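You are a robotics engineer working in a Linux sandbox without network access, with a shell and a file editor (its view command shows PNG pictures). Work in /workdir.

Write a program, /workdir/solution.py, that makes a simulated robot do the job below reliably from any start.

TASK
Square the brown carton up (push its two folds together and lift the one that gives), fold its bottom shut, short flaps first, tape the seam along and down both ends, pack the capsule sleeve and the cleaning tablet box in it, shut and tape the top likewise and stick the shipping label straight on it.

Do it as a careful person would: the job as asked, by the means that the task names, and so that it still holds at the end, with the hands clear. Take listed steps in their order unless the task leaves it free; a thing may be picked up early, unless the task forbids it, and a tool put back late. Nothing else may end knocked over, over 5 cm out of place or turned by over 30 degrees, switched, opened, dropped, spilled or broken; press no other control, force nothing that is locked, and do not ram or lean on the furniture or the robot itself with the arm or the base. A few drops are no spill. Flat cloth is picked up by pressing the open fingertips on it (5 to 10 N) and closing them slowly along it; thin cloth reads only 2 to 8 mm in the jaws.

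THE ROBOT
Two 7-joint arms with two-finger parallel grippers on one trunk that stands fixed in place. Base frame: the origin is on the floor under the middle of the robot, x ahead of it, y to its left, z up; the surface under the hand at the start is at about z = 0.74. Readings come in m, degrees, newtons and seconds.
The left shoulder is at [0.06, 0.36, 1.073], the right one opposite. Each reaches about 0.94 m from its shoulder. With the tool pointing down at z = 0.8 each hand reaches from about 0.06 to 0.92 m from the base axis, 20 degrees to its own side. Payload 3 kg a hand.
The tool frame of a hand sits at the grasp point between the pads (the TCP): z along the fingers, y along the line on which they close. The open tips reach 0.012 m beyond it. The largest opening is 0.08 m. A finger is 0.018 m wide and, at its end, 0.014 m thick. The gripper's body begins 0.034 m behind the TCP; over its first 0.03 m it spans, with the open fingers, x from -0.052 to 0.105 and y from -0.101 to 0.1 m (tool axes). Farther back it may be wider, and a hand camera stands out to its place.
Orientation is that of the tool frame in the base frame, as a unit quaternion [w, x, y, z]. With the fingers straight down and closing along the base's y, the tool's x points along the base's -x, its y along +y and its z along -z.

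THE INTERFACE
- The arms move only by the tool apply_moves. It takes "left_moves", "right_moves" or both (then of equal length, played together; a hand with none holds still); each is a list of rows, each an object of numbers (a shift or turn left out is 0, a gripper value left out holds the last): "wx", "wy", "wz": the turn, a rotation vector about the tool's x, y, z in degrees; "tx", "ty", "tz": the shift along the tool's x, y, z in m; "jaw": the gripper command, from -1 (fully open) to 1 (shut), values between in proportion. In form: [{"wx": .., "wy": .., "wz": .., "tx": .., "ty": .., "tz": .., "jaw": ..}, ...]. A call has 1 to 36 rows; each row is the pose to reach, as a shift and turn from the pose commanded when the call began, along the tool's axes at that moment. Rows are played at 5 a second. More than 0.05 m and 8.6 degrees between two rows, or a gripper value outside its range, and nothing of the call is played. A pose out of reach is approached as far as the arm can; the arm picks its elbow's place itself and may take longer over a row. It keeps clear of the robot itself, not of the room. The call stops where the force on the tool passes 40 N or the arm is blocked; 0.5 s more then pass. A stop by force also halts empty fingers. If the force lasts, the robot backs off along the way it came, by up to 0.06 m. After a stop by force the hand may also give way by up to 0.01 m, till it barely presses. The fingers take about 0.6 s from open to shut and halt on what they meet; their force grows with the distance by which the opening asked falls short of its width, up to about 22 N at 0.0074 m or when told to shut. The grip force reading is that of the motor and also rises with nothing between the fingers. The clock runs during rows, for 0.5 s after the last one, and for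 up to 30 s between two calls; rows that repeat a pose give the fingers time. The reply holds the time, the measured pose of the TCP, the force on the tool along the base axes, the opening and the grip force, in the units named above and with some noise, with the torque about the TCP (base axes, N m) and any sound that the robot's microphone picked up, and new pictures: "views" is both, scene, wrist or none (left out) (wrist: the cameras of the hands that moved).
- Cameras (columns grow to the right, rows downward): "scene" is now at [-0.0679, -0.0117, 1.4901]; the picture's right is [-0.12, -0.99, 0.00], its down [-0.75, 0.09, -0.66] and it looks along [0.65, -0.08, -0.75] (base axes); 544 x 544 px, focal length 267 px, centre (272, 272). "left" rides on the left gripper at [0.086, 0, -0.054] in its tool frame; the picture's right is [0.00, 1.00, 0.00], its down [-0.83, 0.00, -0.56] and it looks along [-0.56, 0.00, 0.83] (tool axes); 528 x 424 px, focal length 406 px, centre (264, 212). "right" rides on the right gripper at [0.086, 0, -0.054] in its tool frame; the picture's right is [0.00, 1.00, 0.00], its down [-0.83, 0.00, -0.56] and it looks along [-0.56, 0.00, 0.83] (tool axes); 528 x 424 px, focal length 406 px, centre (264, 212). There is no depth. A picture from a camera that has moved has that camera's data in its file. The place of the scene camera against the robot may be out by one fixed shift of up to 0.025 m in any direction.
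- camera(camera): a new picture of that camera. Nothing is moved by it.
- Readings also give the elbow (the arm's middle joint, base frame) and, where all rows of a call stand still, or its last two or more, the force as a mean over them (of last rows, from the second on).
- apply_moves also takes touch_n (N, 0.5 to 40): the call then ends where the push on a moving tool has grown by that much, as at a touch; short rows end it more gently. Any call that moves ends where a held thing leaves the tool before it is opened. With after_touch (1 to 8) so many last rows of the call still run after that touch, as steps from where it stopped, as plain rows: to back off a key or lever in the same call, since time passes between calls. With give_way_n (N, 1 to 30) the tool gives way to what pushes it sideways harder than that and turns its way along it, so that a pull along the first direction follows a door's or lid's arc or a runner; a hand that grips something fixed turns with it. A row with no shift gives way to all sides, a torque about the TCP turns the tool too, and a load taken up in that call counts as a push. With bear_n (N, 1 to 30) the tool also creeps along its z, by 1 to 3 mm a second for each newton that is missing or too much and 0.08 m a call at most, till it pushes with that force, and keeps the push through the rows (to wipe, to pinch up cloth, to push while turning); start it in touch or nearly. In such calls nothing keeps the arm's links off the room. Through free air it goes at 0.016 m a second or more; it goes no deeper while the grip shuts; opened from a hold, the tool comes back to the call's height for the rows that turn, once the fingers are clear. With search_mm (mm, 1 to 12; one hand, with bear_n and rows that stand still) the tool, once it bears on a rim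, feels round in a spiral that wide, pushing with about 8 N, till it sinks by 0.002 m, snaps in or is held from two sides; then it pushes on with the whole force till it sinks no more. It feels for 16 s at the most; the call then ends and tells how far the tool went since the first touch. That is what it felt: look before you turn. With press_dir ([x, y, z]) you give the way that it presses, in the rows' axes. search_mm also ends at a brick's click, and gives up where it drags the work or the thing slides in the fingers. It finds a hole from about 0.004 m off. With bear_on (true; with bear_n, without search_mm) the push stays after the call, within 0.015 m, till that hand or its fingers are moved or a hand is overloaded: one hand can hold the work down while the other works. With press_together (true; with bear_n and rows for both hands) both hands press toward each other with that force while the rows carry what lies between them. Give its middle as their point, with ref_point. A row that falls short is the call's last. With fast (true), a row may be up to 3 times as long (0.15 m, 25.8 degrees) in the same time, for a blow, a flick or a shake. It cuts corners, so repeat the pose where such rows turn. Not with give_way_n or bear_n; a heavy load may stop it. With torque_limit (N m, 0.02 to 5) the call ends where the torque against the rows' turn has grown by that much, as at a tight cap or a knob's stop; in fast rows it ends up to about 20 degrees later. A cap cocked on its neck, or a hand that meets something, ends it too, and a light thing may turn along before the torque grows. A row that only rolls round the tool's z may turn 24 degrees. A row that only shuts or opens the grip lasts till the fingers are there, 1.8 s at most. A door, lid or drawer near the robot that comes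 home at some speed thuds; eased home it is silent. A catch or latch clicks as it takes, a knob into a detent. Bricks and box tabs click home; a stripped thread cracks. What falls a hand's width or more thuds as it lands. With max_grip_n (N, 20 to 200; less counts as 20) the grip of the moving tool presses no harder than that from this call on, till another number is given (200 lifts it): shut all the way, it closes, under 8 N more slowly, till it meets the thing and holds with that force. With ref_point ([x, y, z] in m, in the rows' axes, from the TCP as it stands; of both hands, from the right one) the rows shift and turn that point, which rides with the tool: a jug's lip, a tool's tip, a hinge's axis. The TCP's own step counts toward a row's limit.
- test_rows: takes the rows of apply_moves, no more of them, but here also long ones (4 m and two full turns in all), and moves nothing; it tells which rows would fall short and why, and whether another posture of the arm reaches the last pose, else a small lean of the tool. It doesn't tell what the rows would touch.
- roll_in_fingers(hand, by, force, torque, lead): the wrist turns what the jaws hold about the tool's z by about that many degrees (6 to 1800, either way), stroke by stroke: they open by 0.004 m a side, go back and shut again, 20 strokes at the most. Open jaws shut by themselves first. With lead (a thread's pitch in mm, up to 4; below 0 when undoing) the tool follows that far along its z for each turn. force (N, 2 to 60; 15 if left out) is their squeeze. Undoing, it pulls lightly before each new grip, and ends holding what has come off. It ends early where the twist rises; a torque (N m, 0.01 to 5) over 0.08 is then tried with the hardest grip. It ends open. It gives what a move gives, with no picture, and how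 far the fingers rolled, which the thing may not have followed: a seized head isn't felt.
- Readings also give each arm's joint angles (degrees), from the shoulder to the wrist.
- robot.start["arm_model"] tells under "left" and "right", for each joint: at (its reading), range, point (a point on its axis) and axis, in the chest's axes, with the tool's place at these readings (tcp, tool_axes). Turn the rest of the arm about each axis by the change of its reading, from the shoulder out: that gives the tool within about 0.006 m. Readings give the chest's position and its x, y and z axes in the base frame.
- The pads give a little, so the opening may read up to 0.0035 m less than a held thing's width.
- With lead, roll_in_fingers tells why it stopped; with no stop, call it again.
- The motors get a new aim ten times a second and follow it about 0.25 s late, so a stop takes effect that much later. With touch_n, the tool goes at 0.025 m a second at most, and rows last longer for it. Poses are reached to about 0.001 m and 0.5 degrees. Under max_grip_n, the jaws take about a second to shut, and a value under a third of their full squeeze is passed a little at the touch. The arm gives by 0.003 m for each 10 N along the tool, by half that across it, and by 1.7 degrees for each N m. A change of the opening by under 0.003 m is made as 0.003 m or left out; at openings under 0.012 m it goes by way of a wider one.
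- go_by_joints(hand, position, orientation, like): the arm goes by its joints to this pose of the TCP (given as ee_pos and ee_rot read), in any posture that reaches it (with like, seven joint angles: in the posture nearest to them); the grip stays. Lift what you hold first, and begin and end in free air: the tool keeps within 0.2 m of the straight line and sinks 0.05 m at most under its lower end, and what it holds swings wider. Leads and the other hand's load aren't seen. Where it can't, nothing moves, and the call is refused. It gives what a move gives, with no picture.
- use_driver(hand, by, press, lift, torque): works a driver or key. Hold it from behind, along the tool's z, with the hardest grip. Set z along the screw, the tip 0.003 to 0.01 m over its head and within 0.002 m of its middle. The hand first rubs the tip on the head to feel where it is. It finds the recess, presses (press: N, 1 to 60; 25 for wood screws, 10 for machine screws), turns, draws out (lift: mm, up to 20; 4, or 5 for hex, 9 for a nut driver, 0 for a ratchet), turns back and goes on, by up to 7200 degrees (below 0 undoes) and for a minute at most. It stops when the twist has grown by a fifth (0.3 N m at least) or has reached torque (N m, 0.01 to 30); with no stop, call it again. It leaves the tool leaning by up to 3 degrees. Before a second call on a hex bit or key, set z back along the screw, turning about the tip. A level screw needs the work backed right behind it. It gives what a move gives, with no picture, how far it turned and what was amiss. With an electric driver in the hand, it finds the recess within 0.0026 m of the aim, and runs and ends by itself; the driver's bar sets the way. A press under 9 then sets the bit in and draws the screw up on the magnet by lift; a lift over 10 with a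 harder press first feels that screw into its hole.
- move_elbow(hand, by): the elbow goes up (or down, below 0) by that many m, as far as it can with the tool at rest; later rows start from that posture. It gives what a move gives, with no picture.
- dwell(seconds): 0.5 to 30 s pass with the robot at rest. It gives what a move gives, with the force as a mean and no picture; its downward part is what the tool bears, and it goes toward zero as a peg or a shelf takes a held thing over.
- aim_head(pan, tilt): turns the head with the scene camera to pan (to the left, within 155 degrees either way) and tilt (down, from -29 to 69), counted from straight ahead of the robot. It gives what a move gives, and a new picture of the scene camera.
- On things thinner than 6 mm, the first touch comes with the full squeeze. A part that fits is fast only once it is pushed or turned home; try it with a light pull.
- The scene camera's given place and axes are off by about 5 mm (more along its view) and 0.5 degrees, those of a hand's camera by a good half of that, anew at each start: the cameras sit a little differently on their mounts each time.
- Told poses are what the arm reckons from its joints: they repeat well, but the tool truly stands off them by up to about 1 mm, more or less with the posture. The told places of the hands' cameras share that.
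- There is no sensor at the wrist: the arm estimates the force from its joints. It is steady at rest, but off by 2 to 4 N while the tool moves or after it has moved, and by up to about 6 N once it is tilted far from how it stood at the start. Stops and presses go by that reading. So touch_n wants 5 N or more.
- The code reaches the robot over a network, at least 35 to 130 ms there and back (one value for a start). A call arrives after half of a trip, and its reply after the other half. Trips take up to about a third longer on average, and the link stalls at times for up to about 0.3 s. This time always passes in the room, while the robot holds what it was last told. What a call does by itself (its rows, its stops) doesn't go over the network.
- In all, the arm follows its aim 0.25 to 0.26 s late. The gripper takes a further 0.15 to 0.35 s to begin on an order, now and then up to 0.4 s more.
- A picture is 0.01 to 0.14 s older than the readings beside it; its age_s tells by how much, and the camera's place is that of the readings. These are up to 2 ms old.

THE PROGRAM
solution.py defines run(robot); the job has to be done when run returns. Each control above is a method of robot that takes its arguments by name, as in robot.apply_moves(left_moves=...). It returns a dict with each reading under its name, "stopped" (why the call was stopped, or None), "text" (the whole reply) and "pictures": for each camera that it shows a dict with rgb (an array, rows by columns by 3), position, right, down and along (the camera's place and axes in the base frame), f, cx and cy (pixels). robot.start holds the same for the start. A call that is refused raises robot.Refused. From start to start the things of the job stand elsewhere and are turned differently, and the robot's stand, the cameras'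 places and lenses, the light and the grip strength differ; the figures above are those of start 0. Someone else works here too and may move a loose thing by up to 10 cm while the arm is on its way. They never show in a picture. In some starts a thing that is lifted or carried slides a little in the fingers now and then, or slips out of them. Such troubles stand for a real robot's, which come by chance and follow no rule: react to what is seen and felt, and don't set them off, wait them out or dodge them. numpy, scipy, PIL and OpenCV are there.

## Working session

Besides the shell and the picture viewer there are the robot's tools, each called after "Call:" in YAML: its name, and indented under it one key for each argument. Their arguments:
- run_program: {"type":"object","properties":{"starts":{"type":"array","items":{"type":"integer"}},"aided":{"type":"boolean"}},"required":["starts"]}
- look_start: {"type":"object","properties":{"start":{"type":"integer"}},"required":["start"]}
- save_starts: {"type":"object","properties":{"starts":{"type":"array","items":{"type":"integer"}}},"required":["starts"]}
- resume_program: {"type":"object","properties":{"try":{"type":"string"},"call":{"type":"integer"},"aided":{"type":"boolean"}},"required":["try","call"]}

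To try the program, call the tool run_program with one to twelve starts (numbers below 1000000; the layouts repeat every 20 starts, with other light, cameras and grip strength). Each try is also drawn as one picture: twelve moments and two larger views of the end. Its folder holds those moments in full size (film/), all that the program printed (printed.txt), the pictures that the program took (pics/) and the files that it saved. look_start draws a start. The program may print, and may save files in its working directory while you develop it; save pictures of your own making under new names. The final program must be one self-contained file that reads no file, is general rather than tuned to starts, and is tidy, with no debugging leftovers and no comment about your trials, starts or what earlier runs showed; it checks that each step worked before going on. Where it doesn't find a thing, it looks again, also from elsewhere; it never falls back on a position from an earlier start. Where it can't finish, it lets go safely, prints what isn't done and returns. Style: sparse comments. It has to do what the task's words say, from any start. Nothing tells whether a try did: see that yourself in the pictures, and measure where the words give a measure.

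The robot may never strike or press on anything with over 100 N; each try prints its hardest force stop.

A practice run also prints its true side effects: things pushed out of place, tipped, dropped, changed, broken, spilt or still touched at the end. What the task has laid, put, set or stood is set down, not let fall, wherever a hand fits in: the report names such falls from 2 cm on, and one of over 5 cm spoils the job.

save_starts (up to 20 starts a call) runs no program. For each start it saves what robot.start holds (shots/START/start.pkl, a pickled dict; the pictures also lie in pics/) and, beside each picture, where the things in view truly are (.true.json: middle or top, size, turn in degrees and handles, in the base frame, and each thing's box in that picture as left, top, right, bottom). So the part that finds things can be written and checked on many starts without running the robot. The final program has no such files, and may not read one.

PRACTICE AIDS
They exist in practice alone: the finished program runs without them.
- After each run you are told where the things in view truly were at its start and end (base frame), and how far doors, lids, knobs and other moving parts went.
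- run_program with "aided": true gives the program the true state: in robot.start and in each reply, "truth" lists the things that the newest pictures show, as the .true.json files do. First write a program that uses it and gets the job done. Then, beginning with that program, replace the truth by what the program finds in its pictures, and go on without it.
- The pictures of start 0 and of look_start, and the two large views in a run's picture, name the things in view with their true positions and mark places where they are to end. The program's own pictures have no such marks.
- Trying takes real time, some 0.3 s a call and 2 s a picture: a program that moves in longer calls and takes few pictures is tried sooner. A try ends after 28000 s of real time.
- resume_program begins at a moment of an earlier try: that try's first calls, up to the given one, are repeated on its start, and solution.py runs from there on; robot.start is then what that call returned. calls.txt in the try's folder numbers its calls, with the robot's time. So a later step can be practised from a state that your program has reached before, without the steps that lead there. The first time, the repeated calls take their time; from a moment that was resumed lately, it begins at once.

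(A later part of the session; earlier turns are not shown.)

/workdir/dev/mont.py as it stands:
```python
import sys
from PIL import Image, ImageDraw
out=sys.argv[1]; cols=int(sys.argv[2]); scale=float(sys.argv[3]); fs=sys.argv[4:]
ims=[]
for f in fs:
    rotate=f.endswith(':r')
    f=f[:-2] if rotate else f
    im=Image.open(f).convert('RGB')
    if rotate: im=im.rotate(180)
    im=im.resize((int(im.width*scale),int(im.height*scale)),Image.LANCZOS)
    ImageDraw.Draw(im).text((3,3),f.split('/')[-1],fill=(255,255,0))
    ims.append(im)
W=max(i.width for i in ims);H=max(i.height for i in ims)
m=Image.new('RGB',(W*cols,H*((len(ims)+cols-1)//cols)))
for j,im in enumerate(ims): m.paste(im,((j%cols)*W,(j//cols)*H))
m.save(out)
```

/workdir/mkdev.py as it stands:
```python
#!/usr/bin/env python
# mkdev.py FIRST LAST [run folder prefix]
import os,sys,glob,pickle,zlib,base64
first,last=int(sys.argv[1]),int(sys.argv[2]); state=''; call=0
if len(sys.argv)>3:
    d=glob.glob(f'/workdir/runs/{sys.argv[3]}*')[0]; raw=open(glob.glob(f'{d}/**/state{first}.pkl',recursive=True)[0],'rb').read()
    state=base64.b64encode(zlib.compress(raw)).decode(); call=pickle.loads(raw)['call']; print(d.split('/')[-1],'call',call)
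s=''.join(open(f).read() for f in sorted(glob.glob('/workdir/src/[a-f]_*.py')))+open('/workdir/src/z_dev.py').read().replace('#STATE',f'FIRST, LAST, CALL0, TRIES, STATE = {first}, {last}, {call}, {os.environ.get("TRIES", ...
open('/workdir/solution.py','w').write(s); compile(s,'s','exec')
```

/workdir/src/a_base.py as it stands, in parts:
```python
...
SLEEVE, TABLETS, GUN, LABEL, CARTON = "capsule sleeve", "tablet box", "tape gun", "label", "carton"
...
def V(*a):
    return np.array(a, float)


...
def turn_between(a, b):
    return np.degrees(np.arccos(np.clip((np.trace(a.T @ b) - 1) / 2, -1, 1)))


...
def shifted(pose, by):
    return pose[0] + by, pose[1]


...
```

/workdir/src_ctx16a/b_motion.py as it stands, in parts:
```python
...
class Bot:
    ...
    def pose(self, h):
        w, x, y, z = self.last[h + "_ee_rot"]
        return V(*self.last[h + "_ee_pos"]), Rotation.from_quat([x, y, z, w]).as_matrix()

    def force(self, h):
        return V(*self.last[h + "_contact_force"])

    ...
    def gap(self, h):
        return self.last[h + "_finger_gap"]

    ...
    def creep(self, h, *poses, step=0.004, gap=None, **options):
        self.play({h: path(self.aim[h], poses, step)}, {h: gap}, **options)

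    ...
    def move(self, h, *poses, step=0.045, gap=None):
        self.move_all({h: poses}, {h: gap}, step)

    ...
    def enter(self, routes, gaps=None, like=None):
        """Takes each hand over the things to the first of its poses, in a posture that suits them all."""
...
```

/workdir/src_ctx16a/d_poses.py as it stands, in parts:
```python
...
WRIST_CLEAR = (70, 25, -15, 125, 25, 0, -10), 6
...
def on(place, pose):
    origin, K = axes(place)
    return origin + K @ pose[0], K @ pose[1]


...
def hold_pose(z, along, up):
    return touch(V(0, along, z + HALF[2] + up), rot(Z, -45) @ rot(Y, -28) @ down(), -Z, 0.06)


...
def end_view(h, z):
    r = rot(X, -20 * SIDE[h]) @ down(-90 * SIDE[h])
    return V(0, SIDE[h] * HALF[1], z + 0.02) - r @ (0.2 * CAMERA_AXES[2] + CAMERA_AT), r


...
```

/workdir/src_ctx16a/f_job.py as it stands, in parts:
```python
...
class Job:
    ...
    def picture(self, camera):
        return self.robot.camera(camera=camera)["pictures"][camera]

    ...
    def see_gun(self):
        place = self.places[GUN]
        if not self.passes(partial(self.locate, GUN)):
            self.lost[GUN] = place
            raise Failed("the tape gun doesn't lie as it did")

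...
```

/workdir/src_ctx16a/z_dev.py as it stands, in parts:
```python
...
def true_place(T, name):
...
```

View /tmp/e1.png

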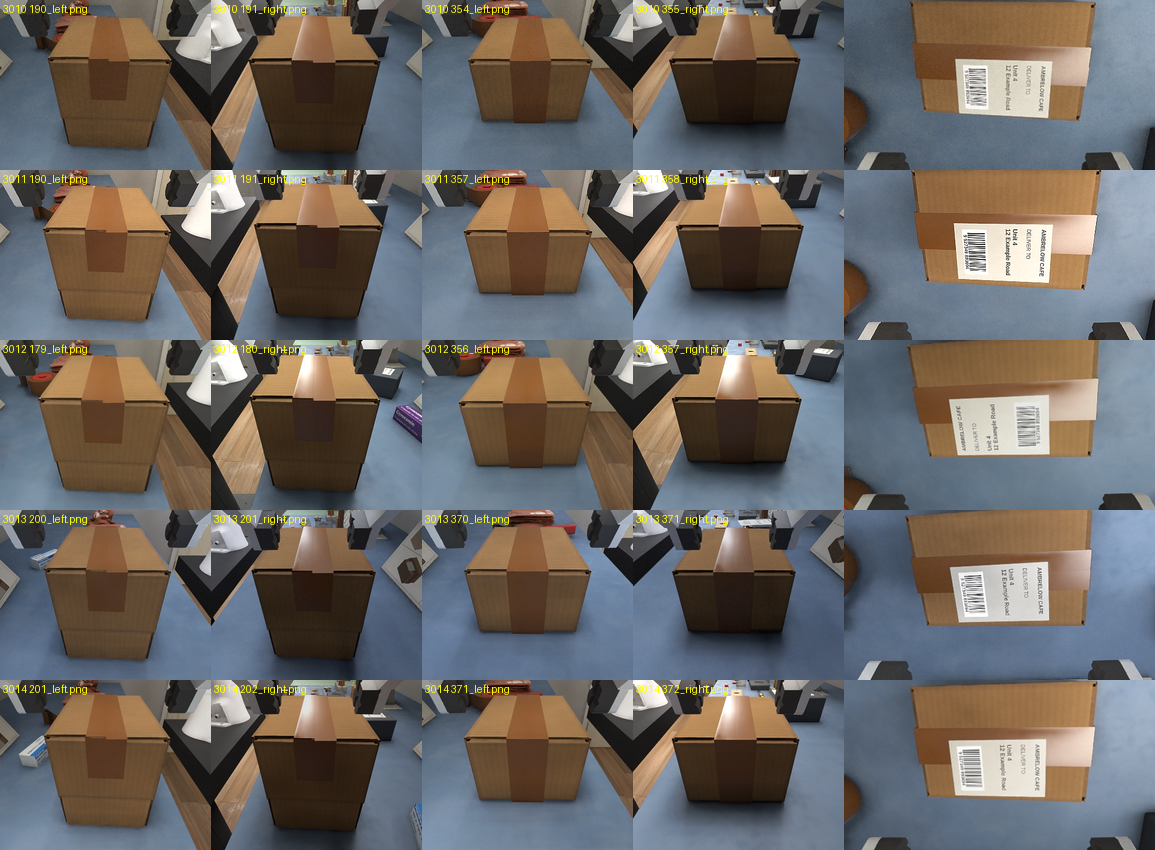

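View /tmp/e2.png

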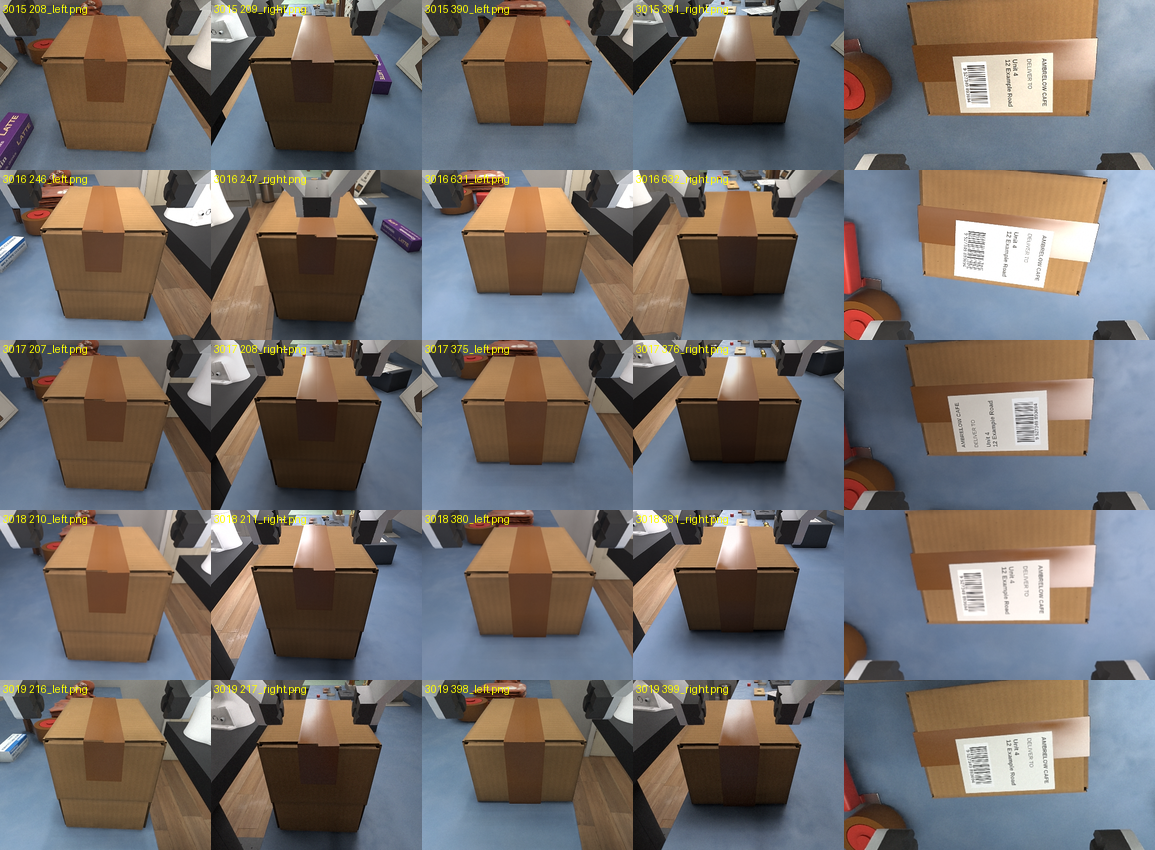

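View /tmp/p.png

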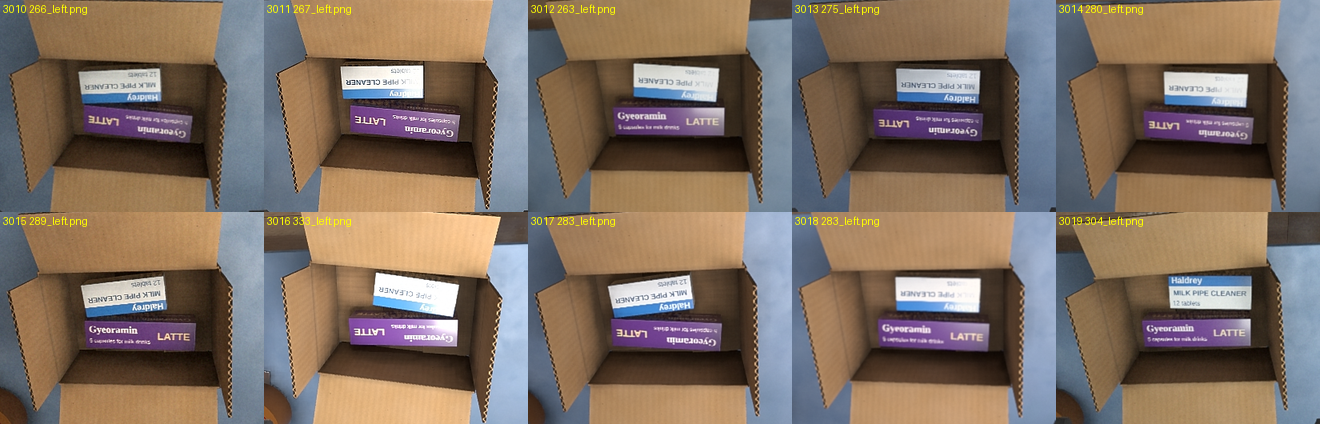

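```bash
cd /workdir && ./mkdev.py 0 16 && cat dev/lg.sh && sed -n 1,173p src/z_dev.py | head -120
```

```text
#!/bin/bash
for f in /workdir/runs/$1*/log.txt; do echo "== $f" | cut -d/ -f4; grep -E "TROUBLE|MOVED|leant|!|GAVE" $f | grep -v -E "as much as was asked|refused go_by" | cut -c1-170; grep SLID $f | grep -v "16$" | cut -c1-90 | head -8; echo $(grep -E "tails" $f) "| label" $(grep "lab " $f | tail -1 | cut -c7-) "| lamp" $(grep -E "^  J" $f | awk '{print $NF}' | sort -n | head -1); done
import base64, pickle, sys, traceback, zlib
np.set_printoptions(precision=3, suppress=True, linewidth=200)
#STATE
LOG = open("log.txt", "w", buffering=1)
VERBOSE = FIRST > 0


def log(*a, loud=False):
    print(*a, file=LOG)
    if loud or VERBOSE:
        print(*a)


WATCH = {"capsule sleeve": "cap", "cleaning tablet box": "tab", "red tape gun": "gun", "label feeder": "feeder", "brown carton": "carton"}


class Spy:
    def __init__(self, robot):
        self.r, self.start, self.Refused, self.n, self.T, self.t = robot, robot.start, robot.Refused, CALL0, {}, 0
        self.last, self.seen, self.inhand, self.shots = robot.start, {}, {}, []

    def watch(self, reply):
        for t in reply.get("truth", []):
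            n = WATCH.get(t["name"])
            if n is None:
                continue
            c = V(*t["centre"])
            poses = {}
            for h in HANDS:
                w, x, y, z = self.last[h + "_ee_rot"]
                poses[h] = V(*self.last[h + "_ee_pos"]), Rotation.from_quat([x, y, z, w]).as_matrix()
            h = min(HANDS, key=lambda h: np.linalg.norm(poses[h][0] - c))
            d = np.linalg.norm(poses[h][0] - c)
            holder = [k for k, v in self.job.held.items() if v[0][:3] == n or v[0] == GUN and n == "gun"]
            if holder:
                rel = poses[holder[0]][1].T @ (c - poses[holder[0]][0])
                if n in self.inhand and np.linalg.norm(rel - self.inhand[n]) > 0.004:
                    log("  SLID", self.n, n, (1000 * self.inhand[n]).round(), (1000 * rel).round(), t["yaw"], t.get("tilt"), loud=np.linalg.norm(rel - self.inhand[n]) > 0.008 and not (n != 'gun' and poses[holder[0]][0][2] < 0.83 and self.t > 400))
                    self.inhand[n] = rel
                self.inhand.setdefault(n, rel)
            else:
                if n in self.seen and n not in self.inhand and np.linalg.norm(c - self.seen[n][0]) > 0.015 and (n != "carton" or min(d, self.seen[n][1]) > 0.19):
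                    log("  MOVED", n, "calls", self.seen[n][2], self.n, "t%.0f" % self.t, self.seen[n][0], c, "tcp %.2f>%.2f" % (self.seen[n][1], d), loud=n != "carton" or self.n - self.seen[n][2] < 3)
                self.inhand.pop(n, None)
            self.seen[n] = c, d, self.n

    def __getattr__(self, name):
        def call(**kw):
            before = self.last
            try:
                reply = getattr(self.r, name)(**kw)
            except self.Refused as e:
                log("  ! refused", name, kw.get("hand"), str(e)[:150], loud=name != "go_by_joints")
                raise
            self.n += 1
            self.t = reply.get("time_s", self.t)
            if "time_s" in reply:
                self.last = reply
            for line in reply["text"].split("\n"):
                if "short" in line or "leant" in line or ("heard" in line and "rip" not in line and "snap" not in line) or "stopped in" in line:
                    log("  !", self.n, line[:200 if "short" in line else 100], loud="as much as was asked" not in line)
            if name == "go_by_joints":
                h = kw["hand"]
                arm, q0, q1 = self.job.bot.arms[h], *(np.radians(r[h + "_joint angles"]) for r in (before, reply))
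                poses = [arm.forward(q0 + (q1 - q0) * k)[:2] for k in np.linspace(0, 1, 15)]
                tops = np.array([p - r[:, 2] * d for p, r in poses for d in (0.21, 0.255)])
                lamp = np.maximum(1.39 - tops[:, 2], 0.57 - 0.47 * (tops[:, 2] - 1.39) - tops[:, 0])[tops[:, 1] > -0.25]
                print("  J", self.n, h[0], *np.degrees(q0).round().astype(int), ">", *np.degrees(q1).round().astype(int), "low %.2f lamp %.2f" % (hand_points(poses)[:, 2].min(), lamp.min(initial=1) - 0.05), file=LOG)
            self.T = {t["name"].replace("brown carton ", ""): t for t in reply.get("truth", [])} or self.T
            self.shots = self.shots[-5:] + list(reply.get("pictures", {}).items())
            self.watch(reply)
            return reply
        return call


def true_place(T, name):
    if name in SIZE:
        t = T.get("capsule sleeve" if name == SLEEVE else "cleaning tablet box")
        return t and V(*t["centre"][:2], t["yaw"])
    if name == LABEL:
        t = T.get("shipping label")
        return t and V(*t["centre"][:2], t["yaw"] + 90)
    if name == GUN:
        t = T.get("red tape gun")
        return t and V(*t["handles"][0][:2], t["yaw"])
    w = T.get("back wall")
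    if w and w["now"] > 170:
        a = wrap(np.degrees(np.arctan2(w["axis"][1], w["axis"][0])), 180)
        return V(*(V(*w["centre"]) + rot(Z, a) @ V(0, 0.07, 0))[:2], a)
    for a, c, turn in (("left", "right", 0), ("back", "front", 90)):
        for end in ("bottom", "top"):
            if f"{a} {end} flap" in T and f"{c} {end} flap" in T:
                p, q = (np.array(T[f"{n} {end} flap"]["pivot"]) for n in (a, c))
                if abs(p[2] - q[2]) < 0.02 and p[2] > 0.825:
                    return V(*(p + q)[:2] / 2, np.degrees(np.arctan2(*(p - q)[1::-1])) - 90 + turn)
    if w and abs(w["axis"][2]) < 0.3:
        return V(*w["centre"][:2], np.degrees(np.arctan2(w["axis"][1], w["axis"][0])))


def short(v):
    if isinstance(v, (np.ndarray, tuple, list)):
        v = np.asarray(v, float)
        return str(v.round().astype(int) if abs(v).max() > 1.2 and not isinstance(v, tuple) else v.round(3)).replace("  ", " ")
    return "%.4f" % v if isinstance(v, (float, np.floating)) else str(v)[:40]


def note(self, tag, *a):
    T = self.robot.T
    if tag in SHAPES:
        p = true_place(T, tag)
        err = "?" if p is None else "%.0f %.0f %.1f" % (*(a[0] - [*p, *a[0][3:]])[:2] * 1000, wrap(a[0][2] - p[2], 180))
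        fl = " ".join(f"{n[0]}{n.split()[1][0]}{t['now']:.0f}" for n, t in sorted(T.items()) if "now" in t and n[0] in "bl") if tag == CARTON else ""
        log(" ", tag[:3], "%.3f %.3f" % tuple(a[0][:2]), a[0][2:].round(1), "m%.2f" % a[1], "err", err, fl, loud=a[1] < 0.65)
    elif tag == "fallen":
        t = T.get("red tape gun")
        log("  fallen", self.robot.n, "-" if a[0] is None else "%.3f %.3f %.0f z%.3f p%.0f r%.0f" % (*a[0][:2], wrap(a[0][2]), a[0][3], *wrap(a[0][4:])), "m%.2f" % a[1], len(a[2]),
            "| true", t and "%.3f %.3f %.0f z%.3f tilt %s" % (*t["handles"][0][:2], t["yaw"], t["handles"][0][2], t.get("tilt")))
        pickle.dump(([(np.uint8(np.clip(self.robot.shots[-len(a[2]) + i][1]["rgb"], 0, 255)), self.robot.shots[-len(a[2]) + i][0], {k: v for k, v in self.robot.shots[-len(a[2]) + i][1].items() if k != "rgb"}) for i in range(len(a[2]))],
                     t, a[0], {c: l.__dict__ for c, l in self.lenses.items()}), open(f"fallen{self.robot.n}.pkl", "wb"))
    elif tag == "peek":
```

Call:
run_program:
  starts: [3015,3007]
  aided: true

```text
start 3015: the program ran to its end; ended at 1001 s after 393 calls; force stops 0; side effects: cleaning tablet box was let fall 3 cm into its place; picture: runs/139_start3015/film.png
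truly, at the start (base frame, m): capsule sleeve middle [0.592, -0.025, 0.76], turned -98.0 degrees; brown carton inside top [0.351, -0.081, 0.813], turned -100.0 degrees; cleaning tablet box middle [0.608, -0.246, 0.757], turned 132.0 degrees; shipping label middle [0.494, 0.165, 0.815], turned -65.0 degrees; red tape gun middle [0.436, -0.408, 0.769], turned 2.0 degrees; brown carton back top flap middle [0.456, -0.242, 0.751], turned to 0.0 degrees (shut 90.0, open 0.0); brown carton back wall middle [0.37, -0.227, 0.751], turned to 178.0 degrees (shut 90.0, open 0.0); label feeder middle [0.518, 0.176, 0.777], turned -65.0 degrees; brown carton back bottom flap middle [0.285, -0.212, 0.751], turned to 0.0 degrees (shut 90.0, open 0.0); brown carton front top flap middle [0.48, -0.104, 0.742], turned to 0.0 degrees (shut 90.0, open 0.0); brown carton left top flap middle [0.481, -0.073, 0.748], turned to 0.0 degrees (shut 90.0, open 0.0); long dark post middle [0.565, 0.405, 0.832], turned -90.0 degrees; brown carton left wall middle [0.4, -0.059, 0.748], turned to 2.0 degrees (shut 90.0, open 0.0); brown carton front bottom flap middle [0.309, -0.074, 0.742], turned to 0.0 degrees (shut 90.0, open 0.0); long dark post middle [0.565, 0.455, 0.832], turned -90.0 degrees; brown carton left bottom flap middle [0.318, -0.045, 0.748], turned to 0.0 degrees (shut 90.0, open 0.0)
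truly, at the end (base frame, m): brown carton middle [0.495, -0.138, 0.792], turned -90.0 degrees; shipping label middle [0.452, -0.133, 0.845], turned 1.0 degrees; long dark post middle [0.565, 0.405, 0.832], turned -90.0 degrees; long dark post middle [0.565, 0.455, 0.832], turned -90.0 degrees; red tape gun middle [0.439, -0.41, 0.769], turned 4.0 degrees; brass thumb nut middle [0.485, 0.41, 0.75], turned -90.0 degrees; folded orange t-shirt middle [0.472, -0.635, 0.791], turned -90.0 degrees; brown carton right top flap middle [0.424, -0.205, 0.839], turned to 90.0 degrees (shut 90.0, open 0.0); short pale post middle [0.565, 0.505, 0.818], turned -90.0 degrees; brass thumb nut middle [0.485, 0.465, 0.75], turned -90.0 degrees; brown carton right wall middle [0.424, -0.241, 0.792], turned to 89.8 degrees (shut 90.0, open 0.0); folded orange t-shirt middle [0.472, -0.64, 0.771], turned -89.0 degrees; pale shelf middle [0.37, 0.52, 0.745], turned -90.0 degrees; label feeder middle [0.518, 0.176, 0.777], turned -65.0 degrees; folded orange t-shirt middle [0.471, -0.633, 0.75], turned -91.0 degrees; short pale post middle [0.565, 0.555, 0.818], turned -90.0 degrees
truly, parts that move: brown carton back top flap turns from 90 (shut) to 0 (open) degrees: 0 at the start, -112.1 to 90.2 on the way, 90.2 at the end; brown carton back wall turns from 90 (shut) to 0 (open) degrees: 178 at the start, 47.9 to 178 on the way, 90.2 at the end; brown carton back bottom flap turns from 90 (shut) to 0 (open) degrees: 0 at the start, 0 to 90.4 on the way, 90 at the end; brown carton front top flap turns from 90 (shut) to 0 (open) degrees: 0 at the start, -111.2 to 90.4 on the way, 90.3 at the end; brown carton left top flap turns from 90 (shut) to 0 (open) degrees: 0 at the start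, 0 to 135.6 on the way, 90 at the end; brown carton left wall turns from 90 (shut) to 0 (open) degrees: 2 at the start, 2 to 132.1 on the way, 89.8 at the end; brown carton front bottom flap turns from 90 (shut) to 0 (open) degrees: 0 at the start, 0 to 90.4 on the way, 90 at the end; brown carton left bottom flap turns from 90 (shut) to 0 (open) degrees: 0 at the start, 0 to 147.3 on the way, 89.7 at the end
END 16

start 3007: the program ran to its end; ended at 1049 s after 435 calls; force stops 1, the hardest at 40 N; side effects: capsule sleeve was let fall 2 cm into its place; picture: runs/139_start3007/film.png
truly, at the start (base frame, m): capsule sleeve middle [0.584, 0.012, 0.76], turned -70.0 degrees; brown carton inside top [0.341, -0.098, 0.813], turned -79.0 degrees; cleaning tablet box middle [0.628, -0.201, 0.757], turned -69.0 degrees; shipping label middle [0.424, 0.202, 0.815], turned -102.0 degrees; brown carton back top flap middle [0.497, -0.21, 0.751], turned to 0.0 degrees (shut 90.0, open 0.0); leaflet middle [0.806, -0.017, 0.873], turned -97.0 degrees; red tape gun middle [0.443, -0.42, 0.769], turned 5.0 degrees; label feeder middle [0.449, 0.197, 0.777], turned -102.0 degrees; brown carton back wall middle [0.412, -0.227, 0.751], turned to 178.0 degrees (shut 90.0, open 0.0); long dark post middle [0.565, 0.405, 0.832], turned -90.0 degrees; brown carton left top flap middle [0.46, -0.044, 0.748], turned to 0.0 degrees (shut 90.0, open 0.0); brown carton back bottom flap middle [0.327, -0.243, 0.751], turned to 0.0 degrees (shut 90.0, open 0.0); long dark post middle [0.565, 0.455, 0.832], turned -90.0 degrees; brown carton left wall middle [0.379, -0.06, 0.748], turned to 2.0 degrees (shut 90.0, open 0.0)
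truly, at the end (base frame, m): brown carton middle [0.506, -0.134, 0.792], turned -95.0 degrees; shipping label middle [0.463, -0.127, 0.845], turned -5.0 degrees; long dark post middle [0.565, 0.405, 0.832], turned -90.0 degrees; long dark post middle [0.565, 0.455, 0.832], turned -90.0 degrees; red tape gun middle [0.446, -0.417, 0.769], turned 6.0 degrees; folded orange t-shirt middle [0.472, -0.635, 0.791], turned -90.0 degrees; label feeder middle [0.449, 0.197, 0.777], turned -102.0 degrees; short pale post middle [0.565, 0.505, 0.818], turned -90.0 degrees; brown carton right top flap middle [0.428, -0.194, 0.839], turned to 90.0 degrees (shut 90.0, open 0.0); folded orange t-shirt middle [0.472, -0.64, 0.771], turned -89.0 degrees; pale shelf middle [0.37, 0.52, 0.745], turned -90.0 degrees; brown carton right wall middle [0.425, -0.229, 0.792], turned to 89.8 degrees (shut 90.0, open 0.0); folded orange t-shirt middle [0.471, -0.633, 0.75], turned -91.0 degrees; short pale post middle [0.565, 0.555, 0.818], turned -90.0 degrees; post rack middle [0.565, 0.48, 0.758], turned -90.0 degrees; brown carton back top flap middle [0.398, -0.125, 0.843], turned to 90.3 degrees (shut 90.0, open 0.0)
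truly, parts that move: brown carton back top flap turns from 90 (shut) to 0 (open) degrees: 0 at the start, -112.3 to 90.3 on the way, 90.3 at the end; brown carton back wall turns from 90 (shut) to 0 (open) degrees: 178 at the start, 47.6 to 178 on the way, 90.2 at the end; brown carton left top flap turns from 90 (shut) to 0 (open) degrees: 0 at the start, 0 to 136 on the way, 90 at the end; brown carton back bottom flap turns from 90 (shut) to 0 (open) degrees: 0 at the start, 0 to 90.4 on the way, 90.1 at the end; brown carton left wall turns from 90 (shut) to 0 (open) degrees: 2 at the start, 2 to 132.4 on the way, 89.8 at the end; brown carton right bottom flap turns from 90 (shut) to 0 (open) degrees: -0 at the start, -0 to 90.7 on the way, 89.7 at the end; brown carton right wall turns from 90 (shut) to 0 (open) degrees: 2 at the start, 2 to 89.9 on the way, 89.8 at the end; brown carton right top flap turns from 90 (shut) to 0 (open) degrees: -0 at the start, -1.4 to 136 on the way, 90 at the end
  ! 79 stopped in row 23 (left hand): the force on the tool passed its limit at 40 N (the readings are from
Trouble in the step 'tape the top': the left arm fell short
  TROUBLE c294 ['tape', 'creep', 'play']
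Trouble in the step 'tape the top': the left arm fell short
  TROUBLE c316 ['tape', 'creep', 'play']
  MOVED tab calls 294 329 t820 [ 0.401 -0.135  0.767] [ 0.386 -0.126  0.765] tcp 0.12>0.21
  MOVED cap calls 331 332 t832 [ 0.441 -0.119  0.767] [ 0.462 -0.133  0.767] tcp 0.14>0.14
  MOVED tab calls 331 332 t832 [ 0.386 -0.127  0.765] [ 0.407 -0.143  0.765] tcp 0.12>0.12
END 16
```

```bash
cd /workdir && grep -n "" runs/139_start3007/log.txt | sed -n '/c294/,$p' | head -40 | cut -c1-260; echo ....; grep -B14 "TROUBLE c294" runs/139_start3007/log.txt | cut -c1-260; echo; grep -h "  hold " runs/13[69]*/log.txt | cut -c1-100
```

```text
97:  TROUBLE c294 ['tape', 'creep', 'play']
98:[(array([ 0.443, -0.18 ,  0.872]), [76.2, 31.8, -18.2, 120.1, 25.0, 1.8, -11.9]), (array([ 0.38 , -0.46 ,  1.059]), [-10.5, -38.5, -6.4, 156.0, -4.6, 62.5, -13.6])]
99:  J 298 l 89 13 -35 121 10 21 0 > -2 -42 2 158 2 63 -2 low 1.01 lamp 0.10
100:  J 301 l -2 -42 2 158 2 63 -2 > 37 -19 -6 140 12 69 23 low 1.04 lamp 0.11
101:  car 0.427 -0.120 [-4.3 85.  50. ] m0.88 err 3 -1 0.4 bt43 bw90 lt86 lw90
102:  J 305 l 44 3 6 116 16 66 38 > -3 -42 2 158 2 64 -2 low 1.04 lamp 0.07
103:  tap 0.482 -0.443 [5.9] m0.87 err 1 1 -0.1 
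104:  J 311 l -2 -42 2 158 2 64 -1 > 69 -32 -43 160 -31 20 3 low 1.02 lamp 0.18
105:  confirm car [ 0 -1 -3] 0.7541
106:  TROUBLE c316 ['tape', 'creep', 'play']
107:[(array([ 0.425, -0.177,  0.872]), [77.8, 30.2, -18.4, 123.1, 24.2, 0.2, -11.1]), (array([ 0.379, -0.46 ,  1.06 ]), [-10.0, -38.6, -7.0, 155.8, -4.7, 62.7, -13.3])]
108:  J 320 l 92 11 -37 124 8 19 1 > -3 -42 2 158 2 64 -1 low 1.02 lamp 0.11
109:  J 323 l -3 -42 2 158 2 64 -1 > 38 -22 -5 142 12 69 24 low 1.04 lamp 0.13
110:  car 0.415 -0.116 [-7.7 85.  50. ] m0.89 err 3 -1 0.2 bt43 bw90 lt86 lw90
111:  MOVED tab calls 294 329 t820 [ 0.401 -0.135  0.767] [ 0.386 -0.126  0.765] tcp 0.12>0.21
112:  confirm car [-2 -4 0] 0.8798
113:  MOVED cap calls 331 332 t832 [ 0.441 -0.119  0.767] [ 0.462 -0.133  0.767] tcp 0.14>0.14
114:  MOVED tab calls 331 332 t832 [ 0.386 -0.127  0.765] [ 0.407 -0.143  0.765] tcp 0.12>0.12
115:  car 0.435 -0.132 [-5.4 85.  50. ] m0.90 err 3 -2 0.3 bt43 bw90 lt86 lw90
116:  tap 0.482 -0.443 [5.9] m0.88 err 1 1 -0.1 
117:  J 342 l 19 -44 -18 158 -14 65 12 > 66 -30 -39 160 -22 19 -5 low 1.02 lamp 0.17
118:  confirm car [-3 0 0] 0.7882
119:  hold [ 70 32 -11 120 24  1 -12] [ 0 -3 6] 0.1000
120:  confirm tap [-0.75  0.   0.375] 0.8308
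121:  gun [ 22 49 14 72 34 118 46] 26.3000
122:  roll [-2 6 -4] heard: rip, rip
123:  roll [-4 0 -3] heard: rip
124:  roll [-2 1 -3] 
125:  slid -0.0032 9.4000
126:  roll [-2 2 13] heard: rip, rip
127:  roll [-2 3 5] heard: rip, rip, rip, rip
128:  hold2 [-3 2 7]
129:  roll [-3 -7 -2] heard: rip
130:  roll [-4 -3 -2] heard: rip, rip
131:  roll [-4 0 -2] heard: snap
132:  J 380 r -9 15 1 110 4 128 -17 > -82 -58 65 148 69 67 -64 low 1.02 lamp 0.95
133:  J 387 r -79 -53 64 149 66 62 -62 > -16 -38 -2 156 -1 62 -17 low 1.02 lamp 0.95
134:  J 390 l 74 1 -24 134 2 16 -2 > 38 -20 -6 140 12 69 23 low 1.01 lamp 0.12
135:  car 0.436 -0.129 [-5.2 90.  90. ] m0.96 err 3 -1 0.2 bt90 bw90 lt90 lw90
136:  tails [0.47 0.439]
....
  grip 0.0442 11.5000
  car 0.441 -0.123 [ -3.3   0.  -64. ] m0.80 err 3 -1 0.6 bt-64 bw93 lt-0 lw87
12 fold the top's short fla t628 c252
  confirm car [ 3 -3 3] 0.7699
  car 0.441 -0.123 [ -3.7  85.  -64. ] m0.88 err 3 -1 0.2 bb90 bt-64 bw93 lb90 lt82 lw87
13 fold the top's long flap t682 c266
  J 268 l 45 3 4 117 17 66 38 > 48 -39 0 161 0 58 44 low 1.02 lamp 0.12
  confirm car [ 2 -4 0] 0.9136
  car 0.445 -0.124 [-3.4 85.  50. ] m0.90 err 4 -1 0.5 bb90 bt43 bw90 lb90 lt86 lw90
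14 tape the top t741 c281
  J 283 l 56 3 -7 117 17 66 38 > -2 -42 2 158 2 64 -2 low 1.04 lamp 0.07
  tap 0.482 -0.443 [5.8] m0.87 err 1 1 -0.2 
  J 289 l -2 -42 2 158 2 64 -2 > 68 -28 -43 158 -25 19 -1 low 1.02 lamp 0.17
  confirm car [-5 0 2] 0.7122
  TROUBLE c294 ['tape', 'creep', 'play']

  hold [ 93 20 -35 130 40  6 -24] [-3 1 12] 0.0000
  hold [ 75 26 -16 131 30 -5 -11] [ 0 -1 9] 0.1000
  hold [ 89 26 -29 121 31 10 -14] [ 1 0 10] 0.0000
  hold [ 83 34 -21 119 40  3 -18] [ 2 3 10] 0.0000
  hold [ 87 23 -30 126 34  8 -18] [-1 2 11] 0.0000
  hold [ 78 30 -19 125 35  0 -15] [0 2 9] 0.1000
  hold [ 90 30 -32 116 34 12 -14] [ 1 -2 7] 0.0000
  hold [ 82 37 -23 114 40  6 -18] [-1 -2 7] 0.0000
  hold [ 78 18 -20 130 24  5 -15] [ 0 -3 11] 0.0000
  hold [ 69 28 -10 128 29 -4 -16] [-1 0 10] 0.1000
  hold [ 95 31 -36 116 37 13 -14] [ 0 -2 10] 0.2000
  hold [ 86 38 -25 114 38  6 -13] [ 2 -3 8] 0.1000
  hold [ 51 12  2 138  8  1 -10] [1 1 8] 0.1000
  hold [ 54 23  1 136 16 -8 -12] [0 1 8] 0.1000
  hold [ 89 24 -31 125 31  8 -14] [-1 1 9] 0.1000
  hold [ 93 24 -35 126 32  8 -12] [0 0 8] 0.0000
  hold [ 80 32 -20 123 35  0 -13] [ 1 -3 9] 0.0000
  hold [ 79 31 -19 124 35  0 -14] [-1 0 8] 0.1000
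  hold [ 89 33 -33 111 37 15 -15] [-1 0 9] 0.1000
  hold [ 84 39 -26 111 39  8 -13] [ 1 -1 9] 0.1000
  hold [ 91 19 -33 132 33  5 -16] [-1 4 10] 0.0000
  hold [ 74 26 -15 132 30 -5 -11] [-1 1 8] 0.0000
  hold [ 77 24 -20 121 22  8 -11] [-3 -1 7] 0.0000
  hold [ 70 32 -11 120 24  1 -12] [ 0 -3 6] 0.1000
  hold [ 96 29 -36 118 38 12 -15] [0 1 9] 0.1000
  hold [ 85 36 -24 117 38  4 -13] [ 0 -1 9] 0.0000
```

```bash
cd /workdir && sed -n 120,173p src/z_dev.py; cat mkdev.py; cat x.sh; awk 'NR>=250 && NR<=290' runs/138_start3015/calls.txt | tr '\n' ';'; ls runs/138_start3015/pics | grep png | awk '$0>="24" && $0<"30"' | tr '\n' ' '
```

```text
    elif tag == "peek":
        out = []
        for h in HANDS:
            v = View(self.picture(h), self.lenses[h], self.edge, self.bot.gap(h))
            if a[0]:
                f, m = v.fit(CARTON, lambda: a[0], [self.places[CARTON]], (0.006, 0.006, 3), 4, whole=False)
                out += [short((f - self.places[CARTON]) * (1000, 1000, 1)), "%.2f" % m]
        log("  peek", self.robot.n, *out)
    elif tag == "trouble":
        log("  TROUBLE c%d" % self.robot.n, [f.name for f in traceback.extract_tb(sys.exc_info()[2])][1:], loud=True)
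        log([(self.bot.pose(h)[0], self.bot.last[h + "_joint angles"]) for h in HANDS])
        self.picture("scene")
    else:
        log(" ", tag, *map(short, a))


Job.note = note


def run(robot):
    spy = Spy(robot)
    state = pickle.loads(zlib.decompress(base64.b64decode(STATE))) if STATE else None
    if state:
        spy.start = {**robot.start, **state["start"]}
    job = spy.job = Job(spy)
    if state:
        job.__dict__.update(state["job"])
        job.bot.aim = state["aim"]
        job.__dict__.pop("gun_load", None)
        job.shapes = job.shapes or {CARTON: box_shape(UPRIGHT if FIRST > 8 else UPSIDE_DOWN, 85, 48)}
        job.seen = type("Blind", (), {"holds": lambda *a: False})()
        for c in HANDS:
            d = state["lenses"][c]
            job.lenses[c].__dict__.update(d if isinstance(d, dict) else {"tint": d[0], "shift": d[1]})

    def save(k):
        pickle.dump({"call": spy.n, "start": {n: spy.start[n] for n in ("arm_model", "chest position")}, "aim": job.bot.aim,
                     "lenses": {c: l.__dict__ for c, l in job.lenses.items()},
                     "job": {n: v for n, v in job.__dict__.items() if n not in ("robot", "bot", "lenses", "seen")}}, open(f"state{k}.pkl", "wb"))

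    plan = job.steps()
    for k in range(FIRST, min(LAST, len(plan))):
        save(k)
        log(k, plan[k].what[:24], "t%.0f c%d" % (spy.t, spy.n))
        if not job.carry_out(plan[max(0, k - 1)], plan[k]):
            log("GAVE UP", k, loud=True)
            break
        if k == 1:
            log("  edge %.3f" % job.edge, "bench", job.bench, "flat", job.choose_flat(*SIZE))
    else:
        save(k + 1)
        log("END", k + 1, loud=True)
    if LAST >= len(plan):
        job.withdraw()
#!/usr/bin/env python
# mkdev.py FIRST LAST [run folder prefix]
import os,sys,glob,pickle,zlib,base64
first,last=int(sys.argv[1]),int(sys.argv[2]); state=''; call=0
if len(sys.argv)>3:
    d=glob.glob(f'/workdir/runs/{sys.argv[3]}*')[0]; raw=open(glob.glob(f'{d}/**/state{first}.pkl',recursive=True)[0],'rb').read()
    state=base64.b64encode(zlib.compress(raw)).decode(); call=pickle.loads(raw)['call']; print(d.split('/')[-1],'call',call)
s=''.join(open(f).read() for f in sorted(glob.glob('/workdir/src/[a-f]_*.py')))+open('/workdir/src/z_dev.py').read().replace('#STATE',f'FIRST, LAST, CALL0, TRIES, STATE = {first}, {last}, {call}, {os.environ.get("TRIES", 2)}, "{state}"')
open('/workdir/solution.py','w').write(s); compile(s,'s','exec')
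#!/bin/bash
# x.sh file [FIRST prefix]: dev build + experiment file (redefines run or Job methods)
/workdir/mkdev.py ${2:-0} ${3:-17} $4 && cat $1 >> /workdir/solution.py && python -m py_compile /workdir/solution.py
250 649.0 s apply_moves;251 649.1 s camera;252 650.6 s apply_moves;253 652.0 s apply_moves;254 660.1 s apply_moves;255 660.9 s apply_moves;256 686.5 s dwell;257 690.1 s apply_moves;258 691.9 s apply_moves;259 694.2 s apply_moves;260 696.7 s apply_moves;261 696.8 s camera;262 699.5 s apply_moves;263 700.8 s apply_moves;264 705.2 s go_by_joints;265 708.2 s apply_moves;266 708.3 s camera;267 709.8 s apply_moves;268 711.2 s apply_moves;269 719.0 s apply_moves;270 721.8 s apply_moves;271 742.4 s dwell;272 745.6 s apply_moves;273 747.2 s apply_moves;274 748.5 s apply_moves;275 752.7 s go_by_joints;276 753.9 s apply_moves;277 755.2 s apply_moves;278 757.6 s go_by_joints;279 759.9 s apply_moves;280 760.0 s camera;281 761.4 s apply_moves;282 763.6 s go_by_joints;283 764.9 s apply_moves;284 766.9 s apply_moves;285 767.0 s camera;286 769.2 s apply_moves;287 770.4 s apply_moves;288 773.5 s go_by_joints;289 776.4 s apply_moves;290 776.5 s camera;242_left.png 252_left.png 254_left.png 257_left.png 271_left.png 273_left.png 275_left.png 278_left.png 289_left.png 293_left.png 
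```

```bash
cd /workdir && ls runs/139_start3007/pics | grep png | awk '$0>="28" && $0<"36"' | tr '\n' ' '; sed -n '288,297p' runs/139_start3007/calls.txt; python dev/mont.py /tmp/m.png 2 1 $(ls runs/139_start3007/pics/*scene.png | tail -2)
```

```text
280_left.png 282_left.png 284_left.png 294_left.png 298_left.png 310_left.png 315_left.png 326_left.png 331_right.png 336_left.png 340_scene.png 348_left.png 353_right.png 358_left.png 288 751.6 s apply_moves
289 754.4 s go_by_joints
290 756.9 s apply_moves
291 757.0 s camera
292 758.4 s apply_moves
293 760.7 s apply_moves
294 762.5 s apply_moves
295 762.5 s camera
296 765.3 s apply_moves
297 766.5 s apply_moves
```

View /tmp/m.png

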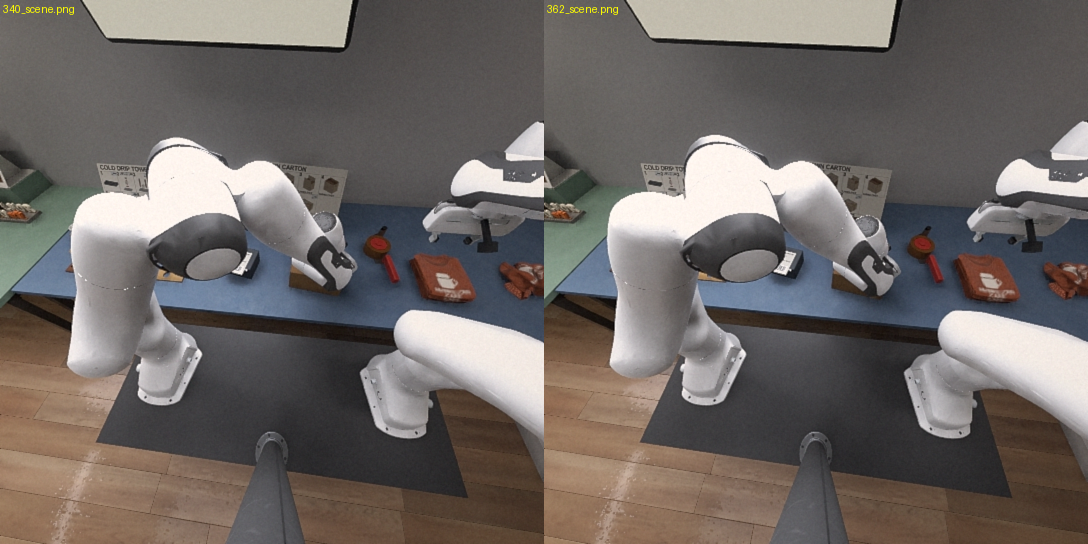

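```bash
cd /workdir && cat > dev/e1.py <<'E'


def tape(self, z):
    bot, place = self.bot, self.places[CARTON]

    def holding(along, *ups):
        return [on(place, hold_pose(z, along, up)) for up in ups]

    def tell(tag):
        (p, r), (a, t) = bot.pose(L), bot.aim[L]
        T = self.robot.T
        print(tag, "miss", (1000 * (p - a)).round(1), "%.1f" % turn_between(r, t), "F", bot.force(L), "gap", bot.gap(L), bot.last["left_joint angles"],
              [l[:150] for l in bot.last["text"].split("\n") if "short" in l or "stopp" in l or "limit" in l])
        self.picture(R)
        T = self.robot.T
        print("    ", " ".join(f"{n[0]}{n.split()[1][0]}{t['now']:.0f}" for n, t in sorted(T.items()) if "now" in t and "top" in n), true_place(T, CARTON))

    self.see_gun()
    bot.enter({R: [on(place, shifted(end_view(R, z), V(0, -0.12, 0.03)))]})
    bot.enter({L: holding(-0.053, 0.13, 0)}, like=WRIST_CLEAR)
    tell("over")
    bot.move(L, *holding(-0.053, 0.055), gap=0.08)
    tell("55")
    bot.creep(L, *holding(-0.053, 0.02))
    tell("20")
    goal = holding(-0.053, -0.004)[0]
    try:
        bot.creep(L, goal, gap=0.06)
    except Failed:
        bot.aim[L] = goal
    tell("-4")
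    print(bot.last["text"][:300])
    raise SystemExit


Job.tape = tape
E
./x.sh dev/e1.py 14 15 139_start3007
```

```text
139_start3007 call 281
```

Call:
resume_program:
  try: "139_start3007"
  call: 281
  aided: true

```text
start 3007: the program ran to its end; ended at 765 s after 16 calls; force stops 1, the hardest at 40 N; side effects: order carton back top is still touched; order carton front top is still touched; capsule sleeve was let fall 2 cm into its place; picture: runs/140_start3007/film.png
truly, at the start (base frame, m): capsule sleeve middle [0.584, 0.012, 0.76], turned -70.0 degrees; brown carton inside top [0.341, -0.098, 0.813], turned -79.0 degrees; cleaning tablet box middle [0.628, -0.201, 0.757], turned -69.0 degrees; shipping label middle [0.424, 0.202, 0.815], turned -102.0 degrees; brown carton back top flap middle [0.497, -0.21, 0.751], turned to 0.0 degrees (shut 90.0, open 0.0); leaflet middle [0.806, -0.017, 0.873], turned -97.0 degrees; red tape gun middle [0.443, -0.42, 0.769], turned 5.0 degrees; label feeder middle [0.449, 0.197, 0.777], turned -102.0 degrees; brown carton back wall middle [0.412, -0.227, 0.751], turned to 178.0 degrees (shut 90.0, open 0.0); long dark post middle [0.565, 0.405, 0.832], turned -90.0 degrees; brown carton left top flap middle [0.46, -0.044, 0.748], turned to 0.0 degrees (shut 90.0, open 0.0); brown carton back bottom flap middle [0.327, -0.243, 0.751], turned to 0.0 degrees (shut 90.0, open 0.0); long dark post middle [0.565, 0.455, 0.832], turned -90.0 degrees; brown carton left wall middle [0.379, -0.06, 0.748], turned to 2.0 degrees (shut 90.0, open 0.0)
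truly, at the end (base frame, m): brown carton middle [0.497, -0.128, 0.792], turned -96.0 degrees; capsule sleeve middle [0.454, -0.122, 0.768], turned -98.0 degrees; shipping label middle [0.424, 0.202, 0.815], turned -102.0 degrees; brown carton right top flap middle [0.421, -0.187, 0.841], turned to 89.2 degrees (shut 90.0, open 0.0); brown carton front top flap middle [0.467, -0.125, 0.858], turned to 66.2 degrees (shut 90.0, open 0.0); brown carton back top flap middle [0.391, -0.117, 0.85], turned to 83.1 degrees (shut 90.0, open 0.0); brown carton right wall middle [0.416, -0.222, 0.794], turned to 89.9 degrees (shut 90.0, open 0.0); brown carton left top flap middle [0.434, -0.055, 0.842], turned to 89.2 degrees (shut 90.0, open 0.0); brown carton back wall middle [0.354, -0.114, 0.796], turned to 90.1 degrees (shut 90.0, open 0.0); brown carton front bottom flap middle [0.46, -0.124, 0.743], turned to 90.1 degrees (shut 90.0, open 0.0); brown carton left wall middle [0.436, -0.019, 0.794], turned to 89.9 degrees (shut 90.0, open 0.0); red tape gun middle [0.573, -0.417, 0.769], turned 6.0 degrees; folded orange t-shirt middle [0.472, -0.635, 0.791], turned -90.0 degrees; folded orange t-shirt middle [0.472, -0.64, 0.771], turned -89.0 degrees; folded orange t-shirt middle [0.471, -0.633, 0.75], turned -91.0 degrees; label feeder middle [0.449, 0.197, 0.777], turned -102.0 degrees
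truly, parts that move: brown carton back top flap turns from 90 (shut) to 0 (open) degrees: 0 at the start, -112.3 to 88.4 on the way, 83.1 at the end; brown carton back wall turns from 90 (shut) to 0 (open) degrees: 178 at the start, 47.6 to 178 on the way, 90.1 at the end; brown carton left top flap turns from 90 (shut) to 0 (open) degrees: 0 at the start, 0 to 136 on the way, 89.2 at the end; brown carton back bottom flap turns from 90 (shut) to 0 (open) degrees: 0 at the start, 0 to 90.4 on the way, 90.1 at the end; brown carton left wall turns from 90 (shut) to 0 (open) degrees: 2 at the start, 2 to 132.4 on the way, 89.9 at the end; brown carton front bottom flap turns from 90 (shut) to 0 (open) degrees: 0 at the start, 0 to 90.4 on the way, 90.1 at the end; brown carton left bottom flap turns from 90 (shut) to 0 (open) degrees: 0 at the start, 0 to 150 on the way, 89.7 at the end; brown carton front top flap turns from 90 (shut) to 0 (open) degrees: 43.3 at the start, 43.3 to 66.2 on the way, 66.2 at the end
14 tape the top t0 c281
  tap 0.482 -0.443 [5.8] m0.88 err 1 1 -0.2 
over miss [0.4 0.  0.2] 0.1 F [-1.3 -0.9 -1.7] gap 0.0801 [86.4, 18.1, -31.4, 120.9, 15.8, 16.3, -3.9] []
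     bt43 ft43 lt86 rt86 [ 0.441 -0.122 -3.945]
55 miss [ 0.1 -0.1 -0.1] 0.3 F [-0.3 -0.5 -1.5] gap 0.0801 [78.1, 25.9, -21.3, 121.1, 23.3, 7.8, -9.7] []
     bt43 ft43 lt86 rt86 [ 0.441 -0.122 -3.945]
20 miss [ 1.1 -0.2  1.7] 0.3 F [ 0.9 -0.2  2.6] gap 0.0801 [73.5, 29.7, -15.9, 120.3, 25.6, 3.7, -11.8] []
     bt71 ft49 lt88 rt88 [ 0.429 -0.123 -8.489]
-4 miss [ 0.7 -1.4 15.1] 2.6 F [-3.4  1.4 25.5] gap 0.0613 [75.1, 31.6, -17.2, 120.1, 24.6, 1.6, -11.8] []
     bt83 ft66 lt89 rt89 [ 0.427 -0.12  -5.627]
time_s: 764.5
left_ee_pos: [0.4436, -0.18, 0.8717]
left_ee_rot: [0.235, 0.408, 0.878, -0.087]
left_contact_force: [-3.4, 1.4, 25.5]
left_ft_torque: [0.88, -1.11, -0.46]
left_finger_gap: 0.0613
left_finger_force: 4.2
left_joint angles: [75.1, 31.6, -17.2, 120.1, 24.6, 1.6, -11.8]
left_elbow: [0.143,
```

```bash
cd /workdir && ls runs/140_start3007/pics | grep right.png | tail -5; python dev/mont.py /tmp/m.png 2 1 $(ls runs/140_start3007/pics/*right.png | tail -4 | sed 's/$/:r/')
```

```text
332_right.png
337_right.png
339_right.png
341_right.png
343_right.png
```

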